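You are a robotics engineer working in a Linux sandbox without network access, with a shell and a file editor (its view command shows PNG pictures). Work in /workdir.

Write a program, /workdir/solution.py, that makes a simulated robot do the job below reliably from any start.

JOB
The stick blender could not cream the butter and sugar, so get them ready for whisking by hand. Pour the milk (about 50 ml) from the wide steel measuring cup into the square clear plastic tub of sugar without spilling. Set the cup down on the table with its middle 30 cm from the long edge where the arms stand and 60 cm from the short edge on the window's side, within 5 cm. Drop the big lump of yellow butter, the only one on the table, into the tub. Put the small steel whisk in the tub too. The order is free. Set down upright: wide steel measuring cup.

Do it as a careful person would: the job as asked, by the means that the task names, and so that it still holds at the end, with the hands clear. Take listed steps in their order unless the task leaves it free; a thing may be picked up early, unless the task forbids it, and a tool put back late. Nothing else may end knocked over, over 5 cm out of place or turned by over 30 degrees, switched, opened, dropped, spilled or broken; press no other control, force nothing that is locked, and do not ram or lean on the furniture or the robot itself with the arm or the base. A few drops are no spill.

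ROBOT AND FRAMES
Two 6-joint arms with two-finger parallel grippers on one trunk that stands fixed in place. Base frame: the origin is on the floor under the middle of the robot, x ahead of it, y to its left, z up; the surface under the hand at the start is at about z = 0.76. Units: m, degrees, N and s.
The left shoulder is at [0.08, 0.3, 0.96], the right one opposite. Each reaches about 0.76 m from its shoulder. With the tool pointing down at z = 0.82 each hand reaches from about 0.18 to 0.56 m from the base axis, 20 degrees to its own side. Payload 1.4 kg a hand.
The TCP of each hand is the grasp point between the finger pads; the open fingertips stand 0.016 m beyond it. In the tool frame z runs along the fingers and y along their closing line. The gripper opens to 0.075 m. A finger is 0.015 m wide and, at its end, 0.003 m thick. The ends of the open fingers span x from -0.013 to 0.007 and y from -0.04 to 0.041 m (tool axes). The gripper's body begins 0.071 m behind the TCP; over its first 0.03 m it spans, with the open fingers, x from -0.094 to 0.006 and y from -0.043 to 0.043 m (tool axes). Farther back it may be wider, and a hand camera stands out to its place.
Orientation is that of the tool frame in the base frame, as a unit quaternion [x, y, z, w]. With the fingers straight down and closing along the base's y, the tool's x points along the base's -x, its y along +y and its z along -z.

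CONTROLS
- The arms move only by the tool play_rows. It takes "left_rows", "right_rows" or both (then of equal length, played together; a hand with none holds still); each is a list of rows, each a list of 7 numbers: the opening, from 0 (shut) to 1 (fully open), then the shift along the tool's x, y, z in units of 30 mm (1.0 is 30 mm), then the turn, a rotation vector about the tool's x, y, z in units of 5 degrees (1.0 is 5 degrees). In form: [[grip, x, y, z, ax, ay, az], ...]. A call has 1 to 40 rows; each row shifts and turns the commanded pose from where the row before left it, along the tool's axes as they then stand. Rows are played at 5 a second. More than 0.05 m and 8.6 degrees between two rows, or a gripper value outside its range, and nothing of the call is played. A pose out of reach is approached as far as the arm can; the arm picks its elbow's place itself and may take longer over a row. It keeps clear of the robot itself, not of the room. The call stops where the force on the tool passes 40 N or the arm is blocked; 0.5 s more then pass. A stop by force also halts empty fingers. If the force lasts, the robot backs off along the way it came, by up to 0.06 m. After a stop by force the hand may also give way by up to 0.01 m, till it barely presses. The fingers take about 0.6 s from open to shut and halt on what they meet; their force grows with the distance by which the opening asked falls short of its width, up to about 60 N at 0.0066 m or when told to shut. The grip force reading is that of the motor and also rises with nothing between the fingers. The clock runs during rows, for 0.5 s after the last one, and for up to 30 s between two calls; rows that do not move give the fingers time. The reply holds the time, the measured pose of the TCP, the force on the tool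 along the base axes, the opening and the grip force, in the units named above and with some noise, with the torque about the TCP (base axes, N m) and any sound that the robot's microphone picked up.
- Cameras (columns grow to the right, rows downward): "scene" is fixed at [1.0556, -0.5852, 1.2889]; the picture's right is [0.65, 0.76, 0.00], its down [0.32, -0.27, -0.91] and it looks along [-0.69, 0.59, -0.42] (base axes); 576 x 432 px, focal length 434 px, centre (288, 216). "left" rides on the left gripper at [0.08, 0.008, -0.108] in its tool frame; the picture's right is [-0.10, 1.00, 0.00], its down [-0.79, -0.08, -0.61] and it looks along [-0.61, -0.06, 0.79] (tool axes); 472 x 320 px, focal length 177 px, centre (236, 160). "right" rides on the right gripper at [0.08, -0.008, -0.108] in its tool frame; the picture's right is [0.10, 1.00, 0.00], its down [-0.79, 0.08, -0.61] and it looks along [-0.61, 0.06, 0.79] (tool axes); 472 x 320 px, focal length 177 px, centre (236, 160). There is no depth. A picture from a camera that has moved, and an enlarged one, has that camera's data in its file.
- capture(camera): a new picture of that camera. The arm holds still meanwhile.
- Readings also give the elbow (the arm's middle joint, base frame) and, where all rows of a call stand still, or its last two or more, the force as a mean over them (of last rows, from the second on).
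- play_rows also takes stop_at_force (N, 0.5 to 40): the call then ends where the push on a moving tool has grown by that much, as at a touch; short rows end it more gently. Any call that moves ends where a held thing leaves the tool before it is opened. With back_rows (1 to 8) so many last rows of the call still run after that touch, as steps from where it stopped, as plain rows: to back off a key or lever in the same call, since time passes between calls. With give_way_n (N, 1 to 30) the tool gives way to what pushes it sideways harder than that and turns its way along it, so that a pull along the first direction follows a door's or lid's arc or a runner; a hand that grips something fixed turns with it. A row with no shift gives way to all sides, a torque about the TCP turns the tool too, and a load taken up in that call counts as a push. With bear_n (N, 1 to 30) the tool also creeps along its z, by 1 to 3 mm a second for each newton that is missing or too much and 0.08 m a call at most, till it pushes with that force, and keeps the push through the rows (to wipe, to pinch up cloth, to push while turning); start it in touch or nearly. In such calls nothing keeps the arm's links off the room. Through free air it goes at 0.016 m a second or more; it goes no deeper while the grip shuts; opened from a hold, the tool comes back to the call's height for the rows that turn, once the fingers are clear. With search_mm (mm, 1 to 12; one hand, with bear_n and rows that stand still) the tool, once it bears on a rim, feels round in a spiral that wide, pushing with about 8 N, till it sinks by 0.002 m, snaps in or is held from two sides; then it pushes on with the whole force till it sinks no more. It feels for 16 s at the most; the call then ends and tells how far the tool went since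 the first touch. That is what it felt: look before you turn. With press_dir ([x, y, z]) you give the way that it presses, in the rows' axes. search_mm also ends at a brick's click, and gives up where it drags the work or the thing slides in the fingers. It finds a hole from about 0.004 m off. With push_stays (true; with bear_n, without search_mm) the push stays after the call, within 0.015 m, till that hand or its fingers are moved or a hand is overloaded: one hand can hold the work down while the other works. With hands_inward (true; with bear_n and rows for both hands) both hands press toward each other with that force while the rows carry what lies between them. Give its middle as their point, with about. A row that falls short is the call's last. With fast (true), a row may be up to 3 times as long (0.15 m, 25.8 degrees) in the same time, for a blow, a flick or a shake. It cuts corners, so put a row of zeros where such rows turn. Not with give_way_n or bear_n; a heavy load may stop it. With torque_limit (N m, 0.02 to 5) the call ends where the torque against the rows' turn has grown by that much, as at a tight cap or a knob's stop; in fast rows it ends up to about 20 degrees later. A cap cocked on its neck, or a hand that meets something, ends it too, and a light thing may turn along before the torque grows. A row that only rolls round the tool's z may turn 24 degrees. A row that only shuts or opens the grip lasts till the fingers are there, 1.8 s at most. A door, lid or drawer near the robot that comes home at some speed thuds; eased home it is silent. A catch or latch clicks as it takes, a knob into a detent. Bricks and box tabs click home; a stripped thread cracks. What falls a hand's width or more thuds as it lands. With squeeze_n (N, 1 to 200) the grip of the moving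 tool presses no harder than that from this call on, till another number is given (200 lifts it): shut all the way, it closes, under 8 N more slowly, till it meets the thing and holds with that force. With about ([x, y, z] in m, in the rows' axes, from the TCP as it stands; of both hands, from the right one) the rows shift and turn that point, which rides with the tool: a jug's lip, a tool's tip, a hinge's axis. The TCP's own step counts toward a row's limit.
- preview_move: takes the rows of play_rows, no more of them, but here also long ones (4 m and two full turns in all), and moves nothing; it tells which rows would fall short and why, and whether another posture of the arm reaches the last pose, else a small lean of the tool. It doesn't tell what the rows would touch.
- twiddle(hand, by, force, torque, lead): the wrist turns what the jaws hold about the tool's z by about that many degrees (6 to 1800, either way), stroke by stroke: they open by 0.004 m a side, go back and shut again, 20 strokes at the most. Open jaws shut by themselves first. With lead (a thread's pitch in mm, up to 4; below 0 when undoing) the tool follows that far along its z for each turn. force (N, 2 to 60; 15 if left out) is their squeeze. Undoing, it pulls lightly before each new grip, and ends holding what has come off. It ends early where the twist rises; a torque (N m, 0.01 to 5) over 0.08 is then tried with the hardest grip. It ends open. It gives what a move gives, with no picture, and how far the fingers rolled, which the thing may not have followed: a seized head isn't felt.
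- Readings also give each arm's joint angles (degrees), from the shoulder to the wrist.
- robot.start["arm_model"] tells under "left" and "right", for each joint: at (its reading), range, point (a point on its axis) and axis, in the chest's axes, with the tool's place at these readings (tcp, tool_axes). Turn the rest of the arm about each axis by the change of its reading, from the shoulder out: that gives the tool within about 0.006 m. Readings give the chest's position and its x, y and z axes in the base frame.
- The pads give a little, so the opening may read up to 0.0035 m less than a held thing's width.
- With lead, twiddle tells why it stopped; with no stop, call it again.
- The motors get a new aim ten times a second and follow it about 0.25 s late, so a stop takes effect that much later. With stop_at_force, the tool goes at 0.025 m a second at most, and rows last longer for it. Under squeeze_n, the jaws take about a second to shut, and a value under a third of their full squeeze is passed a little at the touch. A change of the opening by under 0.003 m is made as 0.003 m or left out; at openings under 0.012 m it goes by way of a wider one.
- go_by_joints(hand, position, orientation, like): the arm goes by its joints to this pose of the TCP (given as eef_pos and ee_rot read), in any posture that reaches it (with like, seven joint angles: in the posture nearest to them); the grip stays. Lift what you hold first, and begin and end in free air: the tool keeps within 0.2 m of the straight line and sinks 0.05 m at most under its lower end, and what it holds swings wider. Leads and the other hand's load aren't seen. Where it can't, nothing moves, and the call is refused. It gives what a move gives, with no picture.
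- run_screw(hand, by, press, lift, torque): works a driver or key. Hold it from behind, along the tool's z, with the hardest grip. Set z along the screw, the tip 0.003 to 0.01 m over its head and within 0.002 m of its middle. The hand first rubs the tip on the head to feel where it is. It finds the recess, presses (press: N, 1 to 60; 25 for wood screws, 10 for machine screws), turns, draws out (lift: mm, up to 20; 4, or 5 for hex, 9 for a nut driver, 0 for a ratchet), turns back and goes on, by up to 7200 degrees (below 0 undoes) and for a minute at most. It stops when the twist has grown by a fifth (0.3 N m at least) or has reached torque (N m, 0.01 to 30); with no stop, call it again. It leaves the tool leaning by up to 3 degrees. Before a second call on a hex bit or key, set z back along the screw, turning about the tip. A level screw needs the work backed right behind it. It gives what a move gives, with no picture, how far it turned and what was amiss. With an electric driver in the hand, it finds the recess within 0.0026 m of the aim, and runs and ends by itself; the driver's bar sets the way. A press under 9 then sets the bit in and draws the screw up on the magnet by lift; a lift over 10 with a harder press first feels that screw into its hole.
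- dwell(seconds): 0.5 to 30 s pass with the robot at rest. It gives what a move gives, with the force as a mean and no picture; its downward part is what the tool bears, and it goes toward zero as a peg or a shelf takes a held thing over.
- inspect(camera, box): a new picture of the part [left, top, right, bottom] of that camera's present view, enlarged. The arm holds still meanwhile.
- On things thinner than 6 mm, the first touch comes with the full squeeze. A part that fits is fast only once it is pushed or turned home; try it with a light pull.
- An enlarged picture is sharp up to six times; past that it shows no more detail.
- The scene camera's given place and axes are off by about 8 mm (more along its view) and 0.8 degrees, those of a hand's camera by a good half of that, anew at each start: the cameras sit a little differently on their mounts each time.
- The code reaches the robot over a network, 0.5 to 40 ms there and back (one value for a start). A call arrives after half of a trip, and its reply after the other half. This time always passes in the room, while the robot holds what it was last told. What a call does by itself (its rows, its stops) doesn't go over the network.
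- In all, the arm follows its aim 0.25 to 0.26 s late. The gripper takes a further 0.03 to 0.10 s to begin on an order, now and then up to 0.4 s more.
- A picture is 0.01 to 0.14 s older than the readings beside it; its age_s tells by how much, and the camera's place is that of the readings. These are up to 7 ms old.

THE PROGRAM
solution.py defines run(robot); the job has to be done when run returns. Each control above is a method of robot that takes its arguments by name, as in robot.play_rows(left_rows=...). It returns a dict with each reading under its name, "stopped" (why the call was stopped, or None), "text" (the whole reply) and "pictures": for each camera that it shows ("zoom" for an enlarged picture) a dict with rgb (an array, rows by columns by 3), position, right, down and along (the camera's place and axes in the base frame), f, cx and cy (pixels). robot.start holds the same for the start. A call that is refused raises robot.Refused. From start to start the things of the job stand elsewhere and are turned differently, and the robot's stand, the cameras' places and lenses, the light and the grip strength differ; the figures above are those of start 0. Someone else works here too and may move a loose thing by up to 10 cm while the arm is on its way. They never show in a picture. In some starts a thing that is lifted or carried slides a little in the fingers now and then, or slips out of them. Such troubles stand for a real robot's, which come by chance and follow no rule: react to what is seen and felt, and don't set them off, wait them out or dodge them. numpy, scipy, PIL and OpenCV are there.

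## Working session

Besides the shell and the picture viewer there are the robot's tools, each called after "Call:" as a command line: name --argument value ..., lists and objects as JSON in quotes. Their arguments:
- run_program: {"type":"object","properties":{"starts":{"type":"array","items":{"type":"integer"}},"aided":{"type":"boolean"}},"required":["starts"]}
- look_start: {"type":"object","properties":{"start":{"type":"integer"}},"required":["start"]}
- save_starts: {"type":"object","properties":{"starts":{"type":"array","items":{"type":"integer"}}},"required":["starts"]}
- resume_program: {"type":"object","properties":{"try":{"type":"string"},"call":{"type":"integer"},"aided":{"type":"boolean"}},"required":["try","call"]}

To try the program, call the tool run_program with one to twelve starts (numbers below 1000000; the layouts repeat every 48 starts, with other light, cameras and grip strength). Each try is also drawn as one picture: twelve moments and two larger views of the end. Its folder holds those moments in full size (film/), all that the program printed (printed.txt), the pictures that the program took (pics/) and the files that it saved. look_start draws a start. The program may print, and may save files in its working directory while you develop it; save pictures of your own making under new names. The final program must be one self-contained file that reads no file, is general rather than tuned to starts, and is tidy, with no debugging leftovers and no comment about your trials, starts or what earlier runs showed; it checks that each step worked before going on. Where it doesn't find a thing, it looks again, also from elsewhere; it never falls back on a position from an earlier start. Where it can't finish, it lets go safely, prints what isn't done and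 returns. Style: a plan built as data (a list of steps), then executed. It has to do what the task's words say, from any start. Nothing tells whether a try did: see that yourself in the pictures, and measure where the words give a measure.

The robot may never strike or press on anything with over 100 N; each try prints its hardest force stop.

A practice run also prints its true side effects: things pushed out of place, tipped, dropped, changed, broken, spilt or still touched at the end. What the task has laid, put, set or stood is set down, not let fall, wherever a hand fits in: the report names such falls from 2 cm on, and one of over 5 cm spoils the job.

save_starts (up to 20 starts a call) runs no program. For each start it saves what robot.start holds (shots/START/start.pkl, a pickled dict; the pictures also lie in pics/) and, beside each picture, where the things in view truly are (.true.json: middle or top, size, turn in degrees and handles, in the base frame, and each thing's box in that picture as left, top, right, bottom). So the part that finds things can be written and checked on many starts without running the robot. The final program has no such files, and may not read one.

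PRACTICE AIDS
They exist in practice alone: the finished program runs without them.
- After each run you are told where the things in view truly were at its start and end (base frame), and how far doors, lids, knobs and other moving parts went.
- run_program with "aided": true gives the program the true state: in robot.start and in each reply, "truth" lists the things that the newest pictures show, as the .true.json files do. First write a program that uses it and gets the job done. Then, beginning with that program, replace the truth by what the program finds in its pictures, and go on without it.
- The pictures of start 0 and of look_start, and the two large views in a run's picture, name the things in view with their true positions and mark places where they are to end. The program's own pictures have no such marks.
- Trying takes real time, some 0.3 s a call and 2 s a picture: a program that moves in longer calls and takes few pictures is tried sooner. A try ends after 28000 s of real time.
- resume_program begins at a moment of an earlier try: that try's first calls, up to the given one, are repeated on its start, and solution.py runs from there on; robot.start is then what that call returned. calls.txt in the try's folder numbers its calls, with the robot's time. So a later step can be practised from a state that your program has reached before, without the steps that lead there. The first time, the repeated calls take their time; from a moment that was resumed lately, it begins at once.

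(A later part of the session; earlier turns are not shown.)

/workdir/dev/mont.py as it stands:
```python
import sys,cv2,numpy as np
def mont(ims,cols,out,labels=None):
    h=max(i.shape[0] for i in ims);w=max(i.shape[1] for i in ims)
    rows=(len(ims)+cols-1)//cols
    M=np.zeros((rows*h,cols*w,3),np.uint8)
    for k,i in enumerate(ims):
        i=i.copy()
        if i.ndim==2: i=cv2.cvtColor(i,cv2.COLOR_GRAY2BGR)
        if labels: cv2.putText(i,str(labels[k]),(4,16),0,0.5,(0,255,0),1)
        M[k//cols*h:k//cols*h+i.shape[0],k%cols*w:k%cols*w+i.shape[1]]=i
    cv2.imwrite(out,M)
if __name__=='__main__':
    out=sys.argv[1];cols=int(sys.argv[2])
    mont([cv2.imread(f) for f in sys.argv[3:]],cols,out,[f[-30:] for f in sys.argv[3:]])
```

```bash
cd /workdir; ls; cat src/a_geometry.py
```

```text
dev
pics
runs
shots
solution.py
src
start0
v
"""Butter, milk and whisk into the tub of sugar; the measuring cup onto its place.

Lengths are in metres, angles in degrees, poses are 4x4 matrices in the base frame.
"""
from collections import namedtuple

import cv2
import numpy as np
from scipy import ndimage
from scipy.optimize import least_squares, minimize
from scipy.spatial.transform import Rotation

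TABLE = 0.76
SIDES = ("left", "right")
OTHER = {"left": "right", "right": "left"}
OUTWARD = {"left": 1.0, "right": -1.0}


class Trouble(Exception):
    """A step did not work out."""


# ---------------------------------------------------------------- poses

def shift(x=0.0, y=0.0, z=0.0):
    offset = np.stack(np.broadcast_arrays(x, y, z), -1)
    pose = np.zeros(offset.shape[:-1] + (4, 4)) + np.eye(4)
    pose[..., :3, 3] = offset
    return pose


def turn(axis, degrees):
    angle = np.radians(degrees)
    i, j = {"x": (1, 2), "y": (2, 0), "z": (0, 1)}[axis]
    pose = np.zeros(np.shape(angle) + (4, 4)) + np.eye(4)
    pose[..., i, i] = pose[..., j, j] = np.cos(angle)
    pose[..., j, i] = np.sin(angle)
    pose[..., i, j] = -np.sin(angle)
    return pose


def on_table(x, y, yaw=0.0):
    return shift(x, y, TABLE) @ turn("z", yaw)


def place_of(pose):
    return pose[..., :3, 3]


def yaw_of(pose):
    return np.degrees(np.arctan2(pose[..., 1, 0], pose[..., 0, 0]))


def apply(pose, points):
    """Points (k, 3) in the frames of poses (..., 4, 4), as base points (..., k, 3)."""
    return np.asarray(points) @ np.swapaxes(pose[..., :3, :3], -1, -2) + pose[..., None, :3, 3]


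def inverse(pose):
    return np.linalg.inv(pose)


def wrap(degrees, period=360.0):
    return (degrees + period / 2) % period - period / 2


def gap(a, b):
    """The distance and the angle between two poses."""
    angle = Rotation.from_matrix(a[:3, :3].T @ b[:3, :3]).magnitude()
    return np.linalg.norm(place_of(a) - place_of(b)), np.degrees(angle)


def between(a, b, fractions):
    """Poses on the straight way from a to b."""
    fractions = np.asarray(fractions, float)[:, None]
    spin = Rotation.from_matrix(a[:3, :3].T @ b[:3, :3]).as_rotvec()
    poses = shift(*(place_of(a) + fractions * (place_of(b) - place_of(a))).T)
    poses[:, :3, :3] = a[:3, :3] @ Rotation.from_rotvec(fractions * spin).as_matrix()
    return poses


def mesh(*axes):
    """All combinations of the values, one flat array for each axis."""
    return [a.ravel() for a in np.meshgrid(*[np.asarray(a, float) for a in axes], indexing="ij")]


def pointing(azimuth, lean):
    """A tool that leans from straight down toward an azimuth, with its camera trailing."""
    return turn("z", azimuth) @ turn("y", 180.0 - np.asarray(lean))


# ---------------------------------------------------------------- the arms

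JOINT_LOW = np.array([-140.0, -88.0, -88.0, -88.0, -88.0, -118.0])
JOINT_HIGH = np.array([140.0, 118.0, 85.0, 88.0, 88.0, 118.0])
SHOULDER_OUT, UPPER_ARM, FOREARM, FOREARM_UP, WRIST, HAND, HAND_CRANK = (
    0.02, 0.264, 0.245, 0.06, 0.074, 0.1663, 0.044)
FULL_OPENING = 0.075
CAMERA_IN_TOOL = np.array([0.08, 0.0, -0.108])


def arm_base(side):
    return np.array([0.06, 0.3 * OUTWARD[side], 0.96])


def arm_frames(side, joints):
    """The frames of the elbow, the forearm's end, the wrist and the tool."""
    q = np.moveaxis(np.asarray(joints, float), -1, 0)
    elbow = (shift(*arm_base(side)) @ turn("z", q[0]) @ shift(x=SHOULDER_OUT)
             @ turn("y", q[1]) @ shift(z=UPPER_ARM))
    forearm = elbow @ turn("y", q[2]) @ shift(FOREARM, 0, FOREARM_UP)
    wrist = forearm @ turn("y", q[3]) @ shift(x=WRIST)
    tool = wrist @ turn("z", q[4]) @ turn("x", q[5]) @ shift(HAND, 0, -HAND_CRANK) @ turn("y", 90)
    return elbow, forearm, wrist, tool


def joints_for(side, tool):
    """The joint angles for tool poses, and by how many degrees they keep off their limits."""
    x, y, z = (tool[..., :3, k] for k in range(3))
    wrist = place_of(tool) - HAND * z - HAND_CRANK * x - arm_base(side)
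    swing = np.arctan2(wrist[..., 1], wrist[..., 0])
    c, s = np.cos(swing), np.sin(swing)
    pitch = np.arctan2(-z[..., 2], c * z[..., 0] + s * z[..., 1])
    pitch = np.where(pitch < -np.pi / 2, pitch + 2 * np.pi, pitch)
    sideways = np.arcsin(np.clip(c * z[..., 1] - s * z[..., 0], -1, 1))
    up = np.stack([c * np.sin(pitch), s * np.sin(pitch), np.cos(pitch)], -1)
    roll = np.arctan2((up * y).sum(-1), -(up * x).sum(-1))
    out = np.hypot(wrist[..., 0], wrist[..., 1]) - SHOULDER_OUT - WRIST * np.cos(pitch)
    height = wrist[..., 2] + WRIST * np.sin(pitch)
    reach, lower = np.hypot(out, height), np.hypot(FOREARM, FOREARM_UP)
    bend = np.arccos(np.clip((reach**2 - UPPER_ARM**2 - lower**2) / (2 * UPPER_ARM * lower), -1, 1))
    shoulder = np.arctan2(out, height) - np.arctan2(lower * np.sin(bend), UPPER_ARM + lower * np.cos(bend))
    elbow = bend - np.arctan2(FOREARM, FOREARM_UP)
    joints = np.degrees(np.stack([swing, shoulder, elbow, pitch - shoulder - elbow, sideways, roll], -1))
    stretch = np.degrees(bend) - 22 - 1000 * np.maximum(0, reach - UPPER_ARM - lower)
    spare = np.minimum(joints - JOINT_LOW, JOINT_HIGH - joints)
    spare[..., 4] -= 12
    return joints, np.minimum(spare.min(-1), stretch)


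def hand_balls(opening):
    """The hand as balls (x, y, z, radius) in the tool frame; the first four are the finger ends."""
    finger = [(-0.003, 0.002, 0.009, 0.007), (-0.006, 0.003, -0.005, 0.010), (-0.004, 0.006, -0.022, 0.010),
              (-0.024, 0.006, -0.016, 0.010), (-0.006, 0.011, -0.043, 0.015), (-0.034, 0.011, -0.038, 0.015),
              (-0.060, 0.011, -0.044, 0.015), (-0.087, 0.011, -0.056, 0.015)]
    balls = [(x, sign * (opening / 2 + y), z, r) for x, y, z, r in finger for sign in (1, -1)]
    balls += [(x, y, -0.073, 0.02) for x in (-0.01, -0.045, -0.082) for y in (-0.028, 0.028)]
    balls += [(-0.044, 0, -0.11, 0.035), (-0.044, 0, -0.166, 0.04), (-0.085, 0, -0.1, 0.02),
              (0.087, 0, -0.117, 0.02), (0.02, 0, -0.12, 0.008), (0.05, 0, -0.12, 0.008)]
    return np.array(balls)


def arm_balls(side, joints, opening):
    """The centres (..., k, 3) and radii (k) of the balls that cover hand, wrist and forearm."""
    elbow, forearm, wrist, tool = arm_frames(side, joints)
    hand = hand_balls(opening)
    links = [place_of(wrist @ shift(z=0.055))]
    links += [place_of(forearm) + f * (place_of(elbow) - place_of(forearm)) for f in (0, 0.3, 0.6, 1)]
    centres = np.concatenate([apply(tool, hand[:, :3]), np.stack(links, -2)], -2)
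    return centres, np.r_[hand[:, 3], 0.043, 0.05, 0.04, 0.04, 0.055]


# ---------------------------------------------------------------- the things
# Each has its origin on the table. The cup's x runs toward its handle, the whisk's
# toward its wires and the butter's along its broad faces.

CUP_RADIUS, CUP_HEIGHT = 0.029, 0.040
SLEEVE_FOOT, SLEEVE_TOP = np.array([0.040, 0, 0.053]), np.array([0.067, 0, 0.095])
TUB_HALF, TUB_FOOT_HALF, TUB_CORNER, TUB_HEIGHT, SUGAR_HEIGHT = 0.0605, 0.046, 0.026, 0.142, 0.025
WHISK_END, WHISK_NECK, WHISK_BULB = (np.array(p) for p in (
    [-0.111, 0, 0.008], [-0.017, 0, 0.015], [0.085, 0, 0.023]))


def ball_chain(a, b, first, last, count):
    return np.linspace(np.r_[a, first], np.r_[b, last], count)


BALLS = {
    "cup": np.vstack([[(0.014 * np.cos(a), 0.014 * np.sin(a), z, 0.016)
                       for a in np.arange(6) * np.pi / 3 for z in (0.013, 0.028)],
                      ball_chain(SLEEVE_FOOT, SLEEVE_TOP, 0.008, 0.008, 4)]),
    "butter": np.array([(-0.01, 0, 0.021, 0.023), (0.01, 0, 0.021, 0.023), (0, 0, 0.039, 0.021)]),
    "whisk": np.vstack([ball_chain(WHISK_END, WHISK_NECK, 0.008, 0.008, 6),
                        ball_chain(WHISK_NECK, WHISK_BULB, 0.005, 0.023, 6)[1:]]),
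}


def tub_distance(tub, points):
    """From points to the tub's wall."""
    local = (points - place_of(tub)) @ tub[:3, :3]
    height = local[..., 2]
    half = np.interp(height, [0, TUB_HEIGHT - 0.015], [TUB_FOOT_HALF, TUB_HALF - 0.003])
    corner = np.abs(local[..., :2]) - (half - TUB_CORNER)[..., None]
    outside = np.linalg.norm(np.maximum(corner, 0), axis=-1) + np.minimum(corner.max(-1), 0) - TUB_CORNER
    return np.hypot(outside, np.maximum(0, height - TUB_HEIGHT)) - 0.003
```

```bash
cd /workdir; cat src/c_planning.py
```

```text
# ---------------------------------------------------------------- planning
# Poses are rated by their ease: 1 where joints and surroundings leave plenty of room,
# 0 where they leave none.

AMPLE_DEGREES, AMPLE_ROOM, ENOUGH = 20.0, 0.03, 0.2
SIGHT = {"butter": ((0, 0, 0.025), 0.25, 13), "cup": ((0.01, 0, 0.04), 0.26, 10), "whisk": ((-0.04, 0, 0.012), 0.28, 17)}
PARK = {side: shift(0.27, 0.4 * OUTWARD[side], 1.03) @ pointing(0, 20) for side in SIDES}

Hold = namedtuple("Hold", "pose liking opening width serves")
Grip = namedtuple("Grip", "side hold relay")


class Room:
    """What stands on the table, and how much room it leaves to the arms."""

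    def __init__(self):
        self.things = {}
        self.clutter = None
        self.edge = None
        self.goal = None
        self.butter_in_tub = None
        self.parked = {side: arm_balls(side, joints_for(side, PARK[side])[0], FULL_OPENING) for side in SIDES}

    def distance(self, points, skip=()):
        """From points to the nearest thing other than the table top."""
        nearest = np.hypot(np.maximum(0, points[..., 0] - 0.17), np.maximum(0, points[..., 2] - 0.9))
        if self.clutter is not None:
            nearest = np.minimum(nearest, self.clutter.distance(points))
        for name, pose in self.things.items():
            if name in skip:
                continue
            if name == "tub":
                nearest = np.minimum(nearest, tub_distance(pose, points))
                continue
            close = np.linalg.norm(points - place_of(pose), axis=-1) < 0.22
            offsets = points[close][:, None] - apply(pose, BALLS[name][:, :3])
            apart = (np.sqrt(np.einsum("ijk,ijk->ij", offsets, offsets)) - BALLS[name][:, 3]).min(-1)
            nearest[close] = np.minimum(nearest[close], apart)
        return nearest

    def clearance(self, side, joints, opening, skip=(), load=None, lifted=False):
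        """The room round an arm in postures (n, 6); load holds a carried thing's balls in the tool frame."""
        centres, radii = arm_balls(side, joints, opening)
        over_table = centres[..., 2] - TABLE - radii + 0.008
        room = over_table[:, 0 if lifted else 4:].min(-1)
        if load is not None:
            carried = apply(arm_frames(side, joints)[-1], load[:, :3])
            room = np.minimum(room, (self.distance(carried, skip) - load[:, 3]).min(-1) + 0.008)
            if lifted:
                room = np.minimum(room, (carried[..., 2] - TABLE - load[:, 3]).min(-1) + 0.008)
        others, sizes = self.parked[OTHER[side]]
        to_other = np.linalg.norm(centres[:, -12:, None] - others[-12:], axis=-1) - sizes[-12:] - radii[-12:, None]
        return np.minimum.reduce([room, (self.distance(centres, skip) - radii).min(-1), to_other.min((1, 2)) - 0.02])

    def ease(self, side, tools, opening, skip=(), load=None):
        joints, spare = joints_for(side, tools.reshape(-1, 4, 4))
        ease = np.minimum(spare / AMPLE_DEGREES, 1.0)
        usable = np.flatnonzero(ease > 0)
        for first in range(0, len(usable), 2000):
            chunk = usable[first:first + 2000]
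            ease[chunk] = np.minimum(ease[chunk], self.clearance(side, joints[chunk], opening, skip, load) / AMPLE_ROOM)
        return ease.reshape(tools.shape[:-2])

    def way_ease(self, side, ways, opening, skip=(), load=None):
        """The least ease along each way (..., poses, 4, 4); a jump of the joints rules a way out."""
        joints, spare = joints_for(side, ways)
        ease = np.minimum(spare.min(-1) / AMPLE_DEGREES, 1.0)
        ease[np.abs(np.diff(joints, axis=-2)).max((-1, -2)) > 90] = -1.0
        usable = ease > 0
        ease[usable] = self.ease(side, ways[usable], opening, skip, load).min(-1)
        return ease


def load_of(name, hold):
    """The balls of a held thing in the tool frame."""
    return np.c_[apply(inverse(hold), BALLS[name][:, :3]), BALLS[name][:, 3]]


def holds_for(name):
    """The ways to hold a thing."""
    def family(poses, liking, opening, width, serves=True):
        return [Hold(pose, like, opening, width, serves) for pose, like in zip(poses, liking)]

    if name == "cup":
        lean, flip = mesh([-45, -30, -15, 0, 15, 30, 45, 52, 58, 64], [0, 180])
        poses = shift(*(SLEEVE_FOOT + SLEEVE_TOP) / 2) @ pointing(180, lean) @ turn("z", flip) @ shift(0.006, 0, 0.004)
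        holds = family(poses, 1 - np.abs(lean - 45) / 250, 0.05, 0.014)
        azimuth, lean = mesh([-40, -20, 0, 20, 40, 145, 160, 180, 200, 215], [0, 15, 28, 40])
        poses = shift(z=0.024) @ pointing(azimuth, lean) @ shift(x=0.005)
        hand, handle = hand_balls(FULL_OPENING), BALLS["cup"][-4:]
        apart = np.linalg.norm(apply(poses, hand[:, :3])[:, :, None] - handle[:, :3], axis=-1)
        clear = (apart - hand[:, 3:] - handle[:, 3]).min((1, 2)) > 0.006
        return holds + family(poses[clear], 0.55 - lean[clear] / 400, FULL_OPENING, 2 * CUP_RADIUS, False)
    if name == "whisk":
        lean, flip, roll = mesh([-40, -30, -20, -10, 0, 10, 20, 30, 40], [0, 180], [-24, -12, 0, 12, 24])
        poses = shift(-0.07, 0, 0.011) @ turn("x", roll) @ pointing(0, lean) @ turn("z", flip) @ shift(0.003, 0, -0.006)
        return family(poses, 1 - np.abs(lean) / 400 - np.abs(roll) / 100, 0.045, 0.014)
    azimuth, lean, roll = mesh(np.arange(0, 360, 90), [-30, -15, 0, 15, 30, 40], [-15, 0, 15])
    poses = shift(z=0.024) @ turn("z", azimuth) @ turn("x", roll) @ pointing(0, lean) @ shift(x=0.005)
    return family(poses, 1 - np.abs(lean) / 200 - np.abs(roll) / 100 - 0.25 * (azimuth % 180 > 0), FULL_OPENING, 0.04)


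def look_pose(name, thing, hold):
    """The tool, turned as for the grasp, where its camera has the thing in clear view."""
    point, distance, angle = SIGHT[name]
    in_tool = apply(inverse(hold), [point])[0]
    wanted = CAMERA_IN_TOOL + distance * turn("y", -angle)[:3, 2]
    return thing @ hold @ shift(*(in_tool - wanted))


def grasp_ease(room, side, name, things, hold):
    """The ease of looking at, grasping and lifting a thing at each of its poses."""
    grasp, look = things @ hold.pose, look_pose(name, things, hold.pose)
    ways = np.stack([look, grasp @ shift(z=-0.04), grasp, shift(z=0.06) @ grasp], -3)
    return room.way_ease(side, ways, hold.opening, skip=[name])


def pour_poses(tub, handle, lip, tilt):
    """The cup, tilted over the tub's middle at the rim's point that lies `lip` round from the handle."""
    clear = TUB_HEIGHT + 0.02 + CUP_HEIGHT * np.maximum(np.cos(np.radians(tilt)), 0)
    return (shift(*place_of(tub)) @ turn("z", handle + lip) @ shift(-0.012, 0, clear) @ turn("y", tilt)
            @ shift(-CUP_RADIUS, 0, -CUP_HEIGHT) @ turn("z", -lip))


FULL_TILT = 115.0


def best_pour(room, side, hold):
    """(ease, handle azimuth, lip angle) of the easiest pour."""
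    handle, lip = mesh(np.arange(0, 360, 8), [-130, -115, -100, -85, 85, 100, 115, 130])
    ways = pour_poses(room.things["tub"], handle[:, None], lip[:, None], np.linspace(0, FULL_TILT, 7)) @ hold
    ease = room.way_ease(side, ways, 0.014, skip=["cup"])
    best = np.argmax(ease + joints_for(side, ways)[1].min(-1) / 400)
    return ease[best], handle[best], lip[best]


def best_stand(room, side, hold):
    """(ease, pose) for the cup at its goal, giving way a little to anything that stands there."""
    yaw, dx, dy = mesh(np.arange(0, 360, 10), [-0.02, 0, 0.02], [-0.02, 0, 0.02])
    stands = on_table(room.goal[0] + dx, room.goal[1] + dy, yaw) @ shift(x=-0.01)
    tools = stands @ hold
    ways = np.stack([shift(z=0.1) @ tools, tools, tools @ shift(z=-0.06)], -3)
    ease = room.way_ease(side, ways, 0.05, skip=["cup"], load=load_of("cup", hold))
    best = np.argmax(np.minimum(ease, 0.5) - 10 * np.hypot(dx, dy) + joints_for(side, ways)[1].min(-1) / 400)
    return ease[best], stands[best]


def best_drop(room, side, hold):
    """(ease, tool pose) for letting the butter go in the tub's mouth."""
    tub = room.things["tub"]
    heading = np.degrees(np.arctan2(*(place_of(tub) - arm_base(side))[1::-1]))
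    azimuth, lean, height = mesh(heading + np.array([-20, 0, 20]), np.arange(20, 90, 10), [-0.01, 0.01, 0.03])
    middle = apply(inverse(hold), [(0, 0, 0.026)])[0]
    tools = shift(*place_of(tub)) @ shift(z=TUB_HEIGHT + height) @ pointing(azimuth, lean) @ shift(*-middle)
    ways = np.stack([shift(z=0.06 - height) @ tools, tools], -3)
    ease = room.way_ease(side, ways, 0.055, skip=["butter"])
    best = np.argmax(np.minimum(ease, 0.5) - 2 * height - lean / 1000 - np.abs(azimuth - heading) / 1000)
    return ease[best], tools[best]


WHISK_RISE = 0.148


def best_insertion(room, side, hold):
    """(ease, tool pose) for the whisk with its wires on the sugar and its handle leaning to the rim."""
    tub = room.things["tub"]
    azimuth, lean, spin = mesh(np.arange(0, 360, 15), [14, 22, 28], np.arange(0, 360, 15))
    bulbs = shift(*place_of(tub)) @ turn("z", azimuth) @ shift(0.018, 0, 0.012 + 0.023)
    tools = bulbs @ turn("y", 90 - lean) @ turn("x", spin) @ turn("y", 4.4) @ shift(*-WHISK_BULB) @ hold
    ways = np.stack([shift(z=WHISK_RISE) @ tools, tools, tools @ shift(z=-0.04)], -3)
    ease = room.way_ease(side, ways, 0.035, skip=["whisk"])
    merit = np.minimum(ease, 0.7) - np.abs(lean - 22) / 100
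    if room.butter_in_tub is not None:
        merit += 8 * np.linalg.norm(place_of(bulbs)[:, :2] - room.butter_in_tub[:2], axis=-1) * (ease > ENOUGH)
    best = np.argmax(merit + joints_for(side, ways)[1].min(-1) / 400)
    return ease[best], tools[best]


USES = {"pour": best_pour, "stand": best_stand, "drop": best_drop, "insert": best_insertion}


def free_spots(room, name):
    """Poses on the near part of the table where a thing can be set down to be grasped anew."""
    here = room.things[name]
    x, y, yaw = mesh(room.edge + np.array([0.08, 0.14, 0.2, 0.26]), np.arange(-0.36, 0.37, 0.08), np.arange(0, 360, 30))
    spots = np.concatenate([on_table(x, y, yaw), here @ turn("z", np.arange(30, 360, 30))])
    balls = BALLS[name]
    centres = apply(spots, balls[:, :3])
    apart = (room.distance(centres, skip=[name]) - balls[:, 3]).min(-1)
    return spots[(apart > 0.04) & ((centres[..., 0] - balls[:, 3]).min(-1) > room.edge + 0.03)]


def plan_grip(room, name, uses):
    """Which hand takes a thing how; relay is where to set it down first if no hold serves its uses."""
    options = [(side, hold) for side in SIDES for hold in holds_for(name)]
    here = room.things[name]
    liking = np.array([hold.liking for _, hold in options])
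    now = np.array([grasp_ease(room, side, name, here[None], hold)[0] for side, hold in options])
    serves = np.array([min(USES[use](room, side, hold.pose)[0] for use in uses)
                       if hold.serves and (ease > 0 or hold.liking > 0.89) else -1.0
                       for ease, (side, hold) in zip(now, options)])

    def merit(ease):
        return np.where(ease > ENOUGH, np.minimum(ease, 0.7), ease - 3)

    direct = merit(np.minimum(now, serves)) + liking
    best = np.argmax(direct)
    if min(now[best], serves[best]) > 1.5 * ENOUGH:
        return Grip(*options[best], None)

    spots = free_spots(room, name)
    firsts, finals = np.flatnonzero(now > ENOUGH), np.flatnonzero(serves > 1.5 * ENOUGH)
    there = {k: grasp_ease(room, options[k][0], name, spots, options[k][1]) for k in {*firsts, *finals}}
    worth = np.full(len(spots), -9.0)
    for k in finals:
        worth = np.maximum(worth, merit(np.minimum(there[k], serves[k])) + liking[k])
    handy = np.hypot(spots[:, 0, 3] - room.edge - 0.12, np.abs(spots[:, 1, 3]) - 0.15)
    worth = np.where(worth > 0, worth + 1, -5 * handy)
    worth -= 0.6 * np.linalg.norm(place_of(spots) - place_of(here), axis=-1)
    worth -= np.abs(wrap(yaw_of(spots) - yaw_of(here))) / 1500
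    relays = np.array([merit(np.minimum(now[k], there[k])) + liking[k] + worth for k in firsts])
    if relays.size and relays.max() > (2 if direct[best] > 0 else 0):
        k, spot = np.unravel_index(np.argmax(relays), relays.shape)
        return Grip(*options[firsts[k]], spots[spot])
    if direct[best] > 0:
        return Grip(*options[best], None)
    raise Trouble(f"no hand can take the {name} where it is")


def joint_way(side, start, end):
    """Tool poses on the way on which all joints turn evenly."""
    first, last = joints_for(side, start)[0], joints_for(side, end)[0]
    count = int(np.abs(last - first).max() / 4) + 2
    return arm_frames(side, np.linspace(first, last, count))[-1]


def free_way(room, side, start, end, opening, skip=(), load=None):
    """A way of the tool from start to end that keeps clear of everything."""
    def rated(stops):
        way = np.concatenate([joint_way(side, a, b) for a, b in zip(stops, stops[1:])])
        clear = room.clearance(side, joints_for(side, way)[0], opening, skip, load, lifted=True)
        travelled = np.r_[0, np.cumsum(np.linalg.norm(np.diff(place_of(way), axis=0), axis=-1))]
        wanted = np.minimum(0.035, np.minimum(clear[0] + travelled / 6, clear[-1] + (travelled[-1] - travelled) / 6))
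        return np.maximum(wanted - clear - 0.002, 0).max(), travelled[-1], way

    lack, _, way = rated([start, end])
    if lack == 0:
        return way

    def eased(pose):
        joints = joints_for(side, pose)[0]
        poses = [pose, shift(z=0.06) @ pose, pose @ shift(z=-0.06)]
        poses += [arm_frames(side, joints - [0, rise, 0, 0, 0, 0])[-1] for rise in (12, 28)]
        return [p for p in poses if p is pose or joints_for(side, p)[1] > 2]

    ways = [rated([start, a, b, end]) for a in eased(start) for b in eased(end)]
    ways += [rated([start, a, PARK[side], b, end]) for a in eased(start)[::2] for b in eased(end)[::2]]
    lack, _, way = min(ways, key=lambda w: 100 * w[0] + w[1])
    if lack > 0.02:
        raise Trouble("no clear way for the hand")
    return way


def level_way(room, name, side, hold, start, end, lowest):
    """A way of the tool on which a held thing keeps upright: up, across round the arm's base, down."""
    def polar(pose):
        x, y, _ = place_of(pose) - arm_base(side)
        return np.array([np.hypot(x, y), np.degrees(np.arctan2(y, x)), yaw_of(pose), pose[2, 3]])

    first, last = polar(start), polar(end)
    heights = TABLE + np.array([lowest, 0.07, 0.12, TUB_HEIGHT + 0.03])
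    leave, arrive, pull, extra = (v[:, None] for v in mesh(
        np.unique(np.maximum(heights, first[3])), np.unique(np.maximum(heights, last[3])), [0, 0.05, 0.1], [0, -360, 360]))
    t = np.linspace(0, 1, 25)
    radius = first[0] + t * (last[0] - first[0]) - pull * np.sin(np.pi * t)
    angle = first[1] + t * (last[1] - first[1])
    yaw = first[2] + t * (wrap(last[2] - first[2]) + extra)
    top = np.maximum(leave, arrive)
    height = top - (top - leave) * np.maximum(0, 1 - 2 * t) - (top - arrive) * np.maximum(0, 2 * t - 1)
    across = shift(*arm_base(side)[:2], height) @ turn("z", angle) @ shift(x=radius) @ turn("z", yaw - angle)
    ease = room.way_ease(side, across @ hold, 0.02, [name], load_of(name, hold))
    best = np.argmax(np.minimum(ease, 0.7) - (top + (leave + arrive) / 4 + pull + np.abs(extra) / 1000)[:, 0])
    if ease[best] < 0.05:
        raise Trouble(f"no level way for the {name}")
    return np.concatenate([across[best], [end]]) @ hold
```

```bash
cd /workdir; cat src/d_motion.py; cat dev/job1.py; cat dev/show.py; ls dev runs
```

```text
# ---------------------------------------------------------------- moving

Pace = namedtuple("Pace", "step angle")
BRISK, STEADY, GENTLE, CREEP = Pace(0.04, 7.0), Pace(0.025, 5.0), Pace(0.014, 3.5), Pace(0.006, 2.0)


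class Hand:
    """One arm with its gripper: what it was told (aim) and what it reads (tool, width)."""

    def __init__(self, robot, side):
        self.robot, self.side = robot, side
        self.read(robot.start)
        self.aim = self.tool
        self.opening = FULL_OPENING

    def read(self, reply):
        self.tool = shift(*reply[f"{self.side}_eef_pos"])
        self.tool[:3, :3] = Rotation.from_quat(reply[f"{self.side}_ee_rot"]).as_matrix()
        self.width = reply[f"{self.side}_width"]

    def play(self, poses, **options):
        """Plays one row for each pose; returns why the call fell short, or None."""
        rows = []
        for pose in poses:
            step = inverse(self.aim) @ pose
            spin = Rotation.from_matrix(step[:3, :3]).as_rotvec(degrees=True)
            rows.append([float(v) for v in (self.opening / FULL_OPENING, *place_of(step) / 0.03, *spin / 5)])
            self.aim = pose
        try:
            reply = self.robot.play_rows(**{f"{self.side}_rows": rows}, **options)
        except self.robot.Refused as refusal:
            self.aim = self.tool
            return str(refusal)
        self.read(reply)
        problem = reply["stopped"] or next((key for key in reply if "out of reach" in key), None)
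        if problem:
            self.aim = self.tool
        return problem

    def follow(self, way, pace, **options):
        """Goes through the poses, starting and stopping softly; returns why it fell short, or None."""
        way = [self.aim, *way]
        lengths = [max(d / pace.step, a / pace.angle) + 1e-9 for d, a in map(gap, way, way[1:])]
        marks = np.r_[0, np.cumsum(lengths)]
        calls = int(marks[-1] / 35) + 1
        share = marks[-1] / calls
        count = int(share) + 3
        speeds = np.minimum(np.minimum(np.arange(1, count + 1), np.arange(count, 0, -1)) / 3, 1)
        for call in range(calls):
            at = np.interp(share * (call + np.cumsum(speeds) / speeds.sum()), marks, np.arange(len(way)))
            legs = np.minimum(at.astype(int), len(way) - 2)
            problem = self.play([between(way[k], way[k + 1], [t - k])[0] for k, t in zip(legs, at)], **options)
            if problem:
                return problem
        return None

    def move(self, way, pace, **options):
        problem = self.follow(way, pace, **options)
        if problem:
            raise Trouble(f"the {self.side} hand stopped: {problem}")

    def settle(self, target, within=0.0015):
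        """Makes up for the soft joints' lag."""
        for _ in range(2):
            miss = place_of(target) - place_of(self.tool)
            if not within < np.linalg.norm(miss) < 0.025:
                return
            self.move([shift(*miss) @ self.aim], CREEP)

    def set_fingers(self, opening, **options):
        self.opening = opening
        self.play([self.aim] * 2, **options)

import pickle
class Log:
    def __init__(s,robot): s.r=robot;s.start=robot.start;s.Refused=robot.Refused;s.L=[('start',{},robot.start)];s.T={};s.note(robot.start,'');s.tag=''
    def note(s,o,n):
        for t in o.get('truth',[]):
            k={'butter piece':'butter','clear plastic tub':'tub','wide steel measuring cup':'cup','small steel whisk':'whisk'}.get(t['name'])
            if t['name']=='sponge': s.corner=np.array(t['centre'][:2])+[-0.12,1.25]
            if k:
                if k in s.T and np.linalg.norm(np.subtract(t['centre'],s.T[k]['centre']))>0.003: print('     TRUE',len(s.L),s.tag,k,s.T[k]['centre'],'->',t['centre'],t['yaw'],t['tilt'])
                s.T[k]=t
    def __getattr__(s,n):
        def f(**k):
            o=getattr(s.r,n)(**k);s.L.append((n,dict(k,tag=s.tag),o));s.note(o,n)
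            if o.get('stopped'): print('     STOP',len(s.L),s.tag,o['stopped'])
            for x in o:
                if 'sound' in x or 'heard' in x or 'reach' in x: print('     ',x,o[x])
            return o
        return f
    def save(s): pickle.dump(s.L,open('log.pkl','wb'))
def run(robot):
    r=Log(robot);H={s:Hand(r,s) for s in SIDES};room=Room();room.edge=r.corner[0];room.goal=r.corner+[0.3,-0.6]
    def upd(skip=()):
        for k,t in r.T.items():
            if k in skip or k in done: continue
            p=on_table(*t['centre'][:2],t['yaw']+{'cup':-90,'butter':90}.get(k,0));room.things[k]=p@shift(x=-0.021) if k=='cup' else p
    def shot(side,tag,X=None,rad=0.1):
        r.tag=tag;p=r.capture(camera=side)['pictures'][side]
        if X is not None:
            d=X-p['position'];z=d@p['along'];u=np.array([p['cx']+p['f']*(d@p['right'])/z,p['cy']+p['f']*(d@p['down'])/z]);s=p['f']*rad/z;Hh,W=p['rgb'].shape[:2]
            b=[int(x) for x in [max(0,u[0]-s*W/Hh),max(0,u[1]-s),min(W,u[0]+s*W/Hh),min(Hh,u[1]+s)]]
            if b[2]-b[0]>10 and b[3]-b[1]>10: r.inspect(camera=side,box=b)
    def go(h,T,skip=(),load=None): h.move(free_way(room,h.side,h.aim,T,max(h.width,h.opening),skip,load),BRISK if load is None else STEADY)
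    def info(h,t): o=[l for l in r.L if l[0]=='play_rows'][-1][2];print('  ',t,'t',o['time'],'w',h.width,'F',o[h.side+'_contact_force'],'lag',((place_of(h.tool)-place_of(h.aim))*1000).round(1))
    def pick(n,uses):
        for i in range(5):
            upd();g=plan_grip(room,n,uses);h=H[g.side];o=H[OTHER[g.side]]
            if gap(o.aim,PARK[o.side])[0]>0.02: go(o,PARK[o.side])
            print(n,g.side,g.hold.pose[:3,2].round(2),g.hold.width,g.relay is not None)
            h.opening=g.hold.opening;old=room.things[n];go(h,look_pose(n,old,g.hold.pose));shot(h.side,'look '+n,place_of(old)+[0,0,.035],0.12 if n=='whisk' else 0.07);upd()
            if gap(old,room.things[n])[0]>0.01: continue
            G=room.things[n]@g.hold.pose;h.move([G@shift(z=-0.035)],STEADY);h.settle(G@shift(z=-0.035));shot(h.side,'near '+n);upd()
            if gap(old,room.things[n])[0]>0.01: h.move([G@shift(z=-0.07)],STEADY);continue
            r.tag='down';h.follow([G],CREEP,stop_at_force=15);info(h,'down')
            h.set_fingers(0,squeeze_n=6 if n=='butter' else 35);info(h,'shut');shot(h.side,'shut '+n)
            hold=inverse(room.things[n])@h.tool
            r.tag='lift';h.move([shift(z=0.02)@h.aim],CREEP);info(h,'lift');shot(h.side,'lifted '+n)
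            if h.width<0.005: h.set_fingers(g.hold.opening);h.move([h.aim@shift(z=-0.06)],STEADY);continue
            if g.relay is None: return h,hold
            stand(h,n,hold,g.relay,g.hold.opening,0.02)
    def stand(h,n,hold,P,op,low):
        r.tag='carry';h.move(level_way(room,n,h.side,hold,h.aim@inverse(hold),shift(z=0.015)@P,low),GENTLE);info(h,'over');shot(h.side,'over '+n)
        r.tag='lower';h.follow([shift(z=-0.012)@P@hold],CREEP,stop_at_force=6);info(h,'lowered');print('    height',((h.tool@inverse(hold))[2,3]-TABLE).round(4));shot(h.side,'lowered '+n)
        h.set_fingers(op);h.move([h.aim@shift(z=-0.07)],GENTLE);shot(h.side,'left '+n);upd()
    done=set()
    try:
        upd()
        for s in SIDES:
            o=OUTWARD[s];go(H[s],shift(0.29,0.2*o,1.04)@pointing(0,12));shot(s,'survey')
            go(H[s],shift(0.44,0.16*o,1.07)@pointing(-10*o,28));shot(s,'survey')
            if s=='left': go(H[s],shift(0.4,0.52,1.06)@pointing(20,25));shot(s,'edge')
            go(H[s],PARK[s]);shot(s,'park')
        h,hold=pick('butter',['drop']);e,T=best_drop(room,h.side,hold);r.tag='carry'
        go(h,shift(z=0.07)@T@shift(z=-0.09),['butter'],load_of('butter',hold));shot(h.side,'stage butter');shot('scene','stage');upd(['butter']);e,T=best_drop(room,h.side,hold)
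        go(h,shift(z=0.06)@T,['butter'],load_of('butter',hold));shot(h.side,'above butter');h.move([T],GENTLE);info(h,'drop');shot('scene','drop',place_of(room.things['tub'])+[0,0,.1],0.14)
        h.set_fingers(0.058);h.move([shift(z=0.06)@T,shift(z=0.09)@T@shift(z=-0.08)],GENTLE);shot(h.side,'dropped');done.add('butter');del room.things['butter'];room.butter_in_tub=np.array(r.T['butter']['centre'])
        h,hold=pick('cup',['pour','stand']);e,a,l=best_pour(room,h.side,hold);print('pour',e,a,l)
        P=pour_poses(room.things['tub'],a,l,0);r.tag='carry'
        h.move(level_way(room,'cup',h.side,hold,h.aim@inverse(hold),shift(z=0.02)@P@shift(x=0.03),0.03),GENTLE);shot(h.side,'stage cup');shot('scene','stage');upd(['cup']);e,a,l=best_pour(room,h.side,hold)
        tub=room.things['tub'];h.move([pour_poses(tub,a,l,0)@hold],GENTLE);h.settle(pour_poses(tub,a,l,0)@hold);shot(h.side,'above cup')
        for t0,t1 in [(0,45),(45,80),(80,FULL_TILT)]:
            r.tag='pour';h.move(pour_poses(tub,a,l,np.linspace(t0,t1,10))@hold,CREEP);info(h,'pour');shot('scene','pour',place_of(tub)+[0,0,.12],0.14)
        r.dwell(seconds=2);shot(h.side,'poured');h.move(pour_poses(tub,a,l,np.linspace(FULL_TILT,0,20))@hold,STEADY);shot(h.side,'upright')
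        stand(h,'cup',hold,best_stand(room,h.side,hold)[1],0.05,0.03);print('goal',room.goal,r.T['cup'])
        h,hold=pick('whisk',['insert']);e,T=best_insertion(room,h.side,hold);r.tag='carry'
        go(h,shift(z=WHISK_RISE+0.01)@T,['whisk'],load_of('whisk',hold));shot(h.side,'stage whisk');shot('scene','stage');upd(['whisk']);e,T=best_insertion(room,h.side,hold)
        h.move([shift(z=WHISK_RISE)@T,shift(z=0.05)@T],GENTLE);r.tag='insert';h.follow([T],CREEP,stop_at_force=6);info(h,'in');shot('scene','in',place_of(room.things['tub'])+[0,0,.12],0.16);shot(h.side,'inserted')
        h.set_fingers(0.04);h.move([h.aim@shift(z=-0.07)],GENTLE);shot('scene','end',place_of(room.things['tub'])+[0,0,.12],0.16);done.add('whisk');del room.things['whisk']
        go(h,PARK[h.side]);shot(h.side,'end')
    except Trouble as e: print('TROUBLE',e)
    finally: r.save()
import sys,pickle,cv2,re
from mont import mont
L=pickle.load(open(sys.argv[1]+'/log.pkl','rb'));pat=sys.argv[2];cols=int(sys.argv[3]) if len(sys.argv)>3 else 4;W=int(sys.argv[4]) if len(sys.argv)>4 else 400
ims=[];lab=[]
for i,(n,k,o) in enumerate(L):
    if n in('capture','inspect'):
        t=f"{i} {n[0]} {k['camera']} {k.get('tag','')}"
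        if re.search(pat,t):
            im=list(o['pictures'].values())[0]['rgb'][...,::-1];ims.append(cv2.resize(im,(W,W*im.shape[0]//im.shape[1]),interpolation=cv2.INTER_AREA));lab.append(t)
mont(ims,cols,'v/a.png',lab)
dev:
base.py
e1.py
e2.py
job1.py
kin.py
map0.pkl
map1.pkl
map2.py
mont.py
ov.py
rect.py
reg.py
reg2.py
show.py
tab.py
tplan.py
tri.py
tri2.py
z12.pkl

runs:
003_start3
004_start0
005_start12
006_start0
007_start1
007_start2
007_start3
007_start4
007_start5
007_start6
007_start7
007_start8
```

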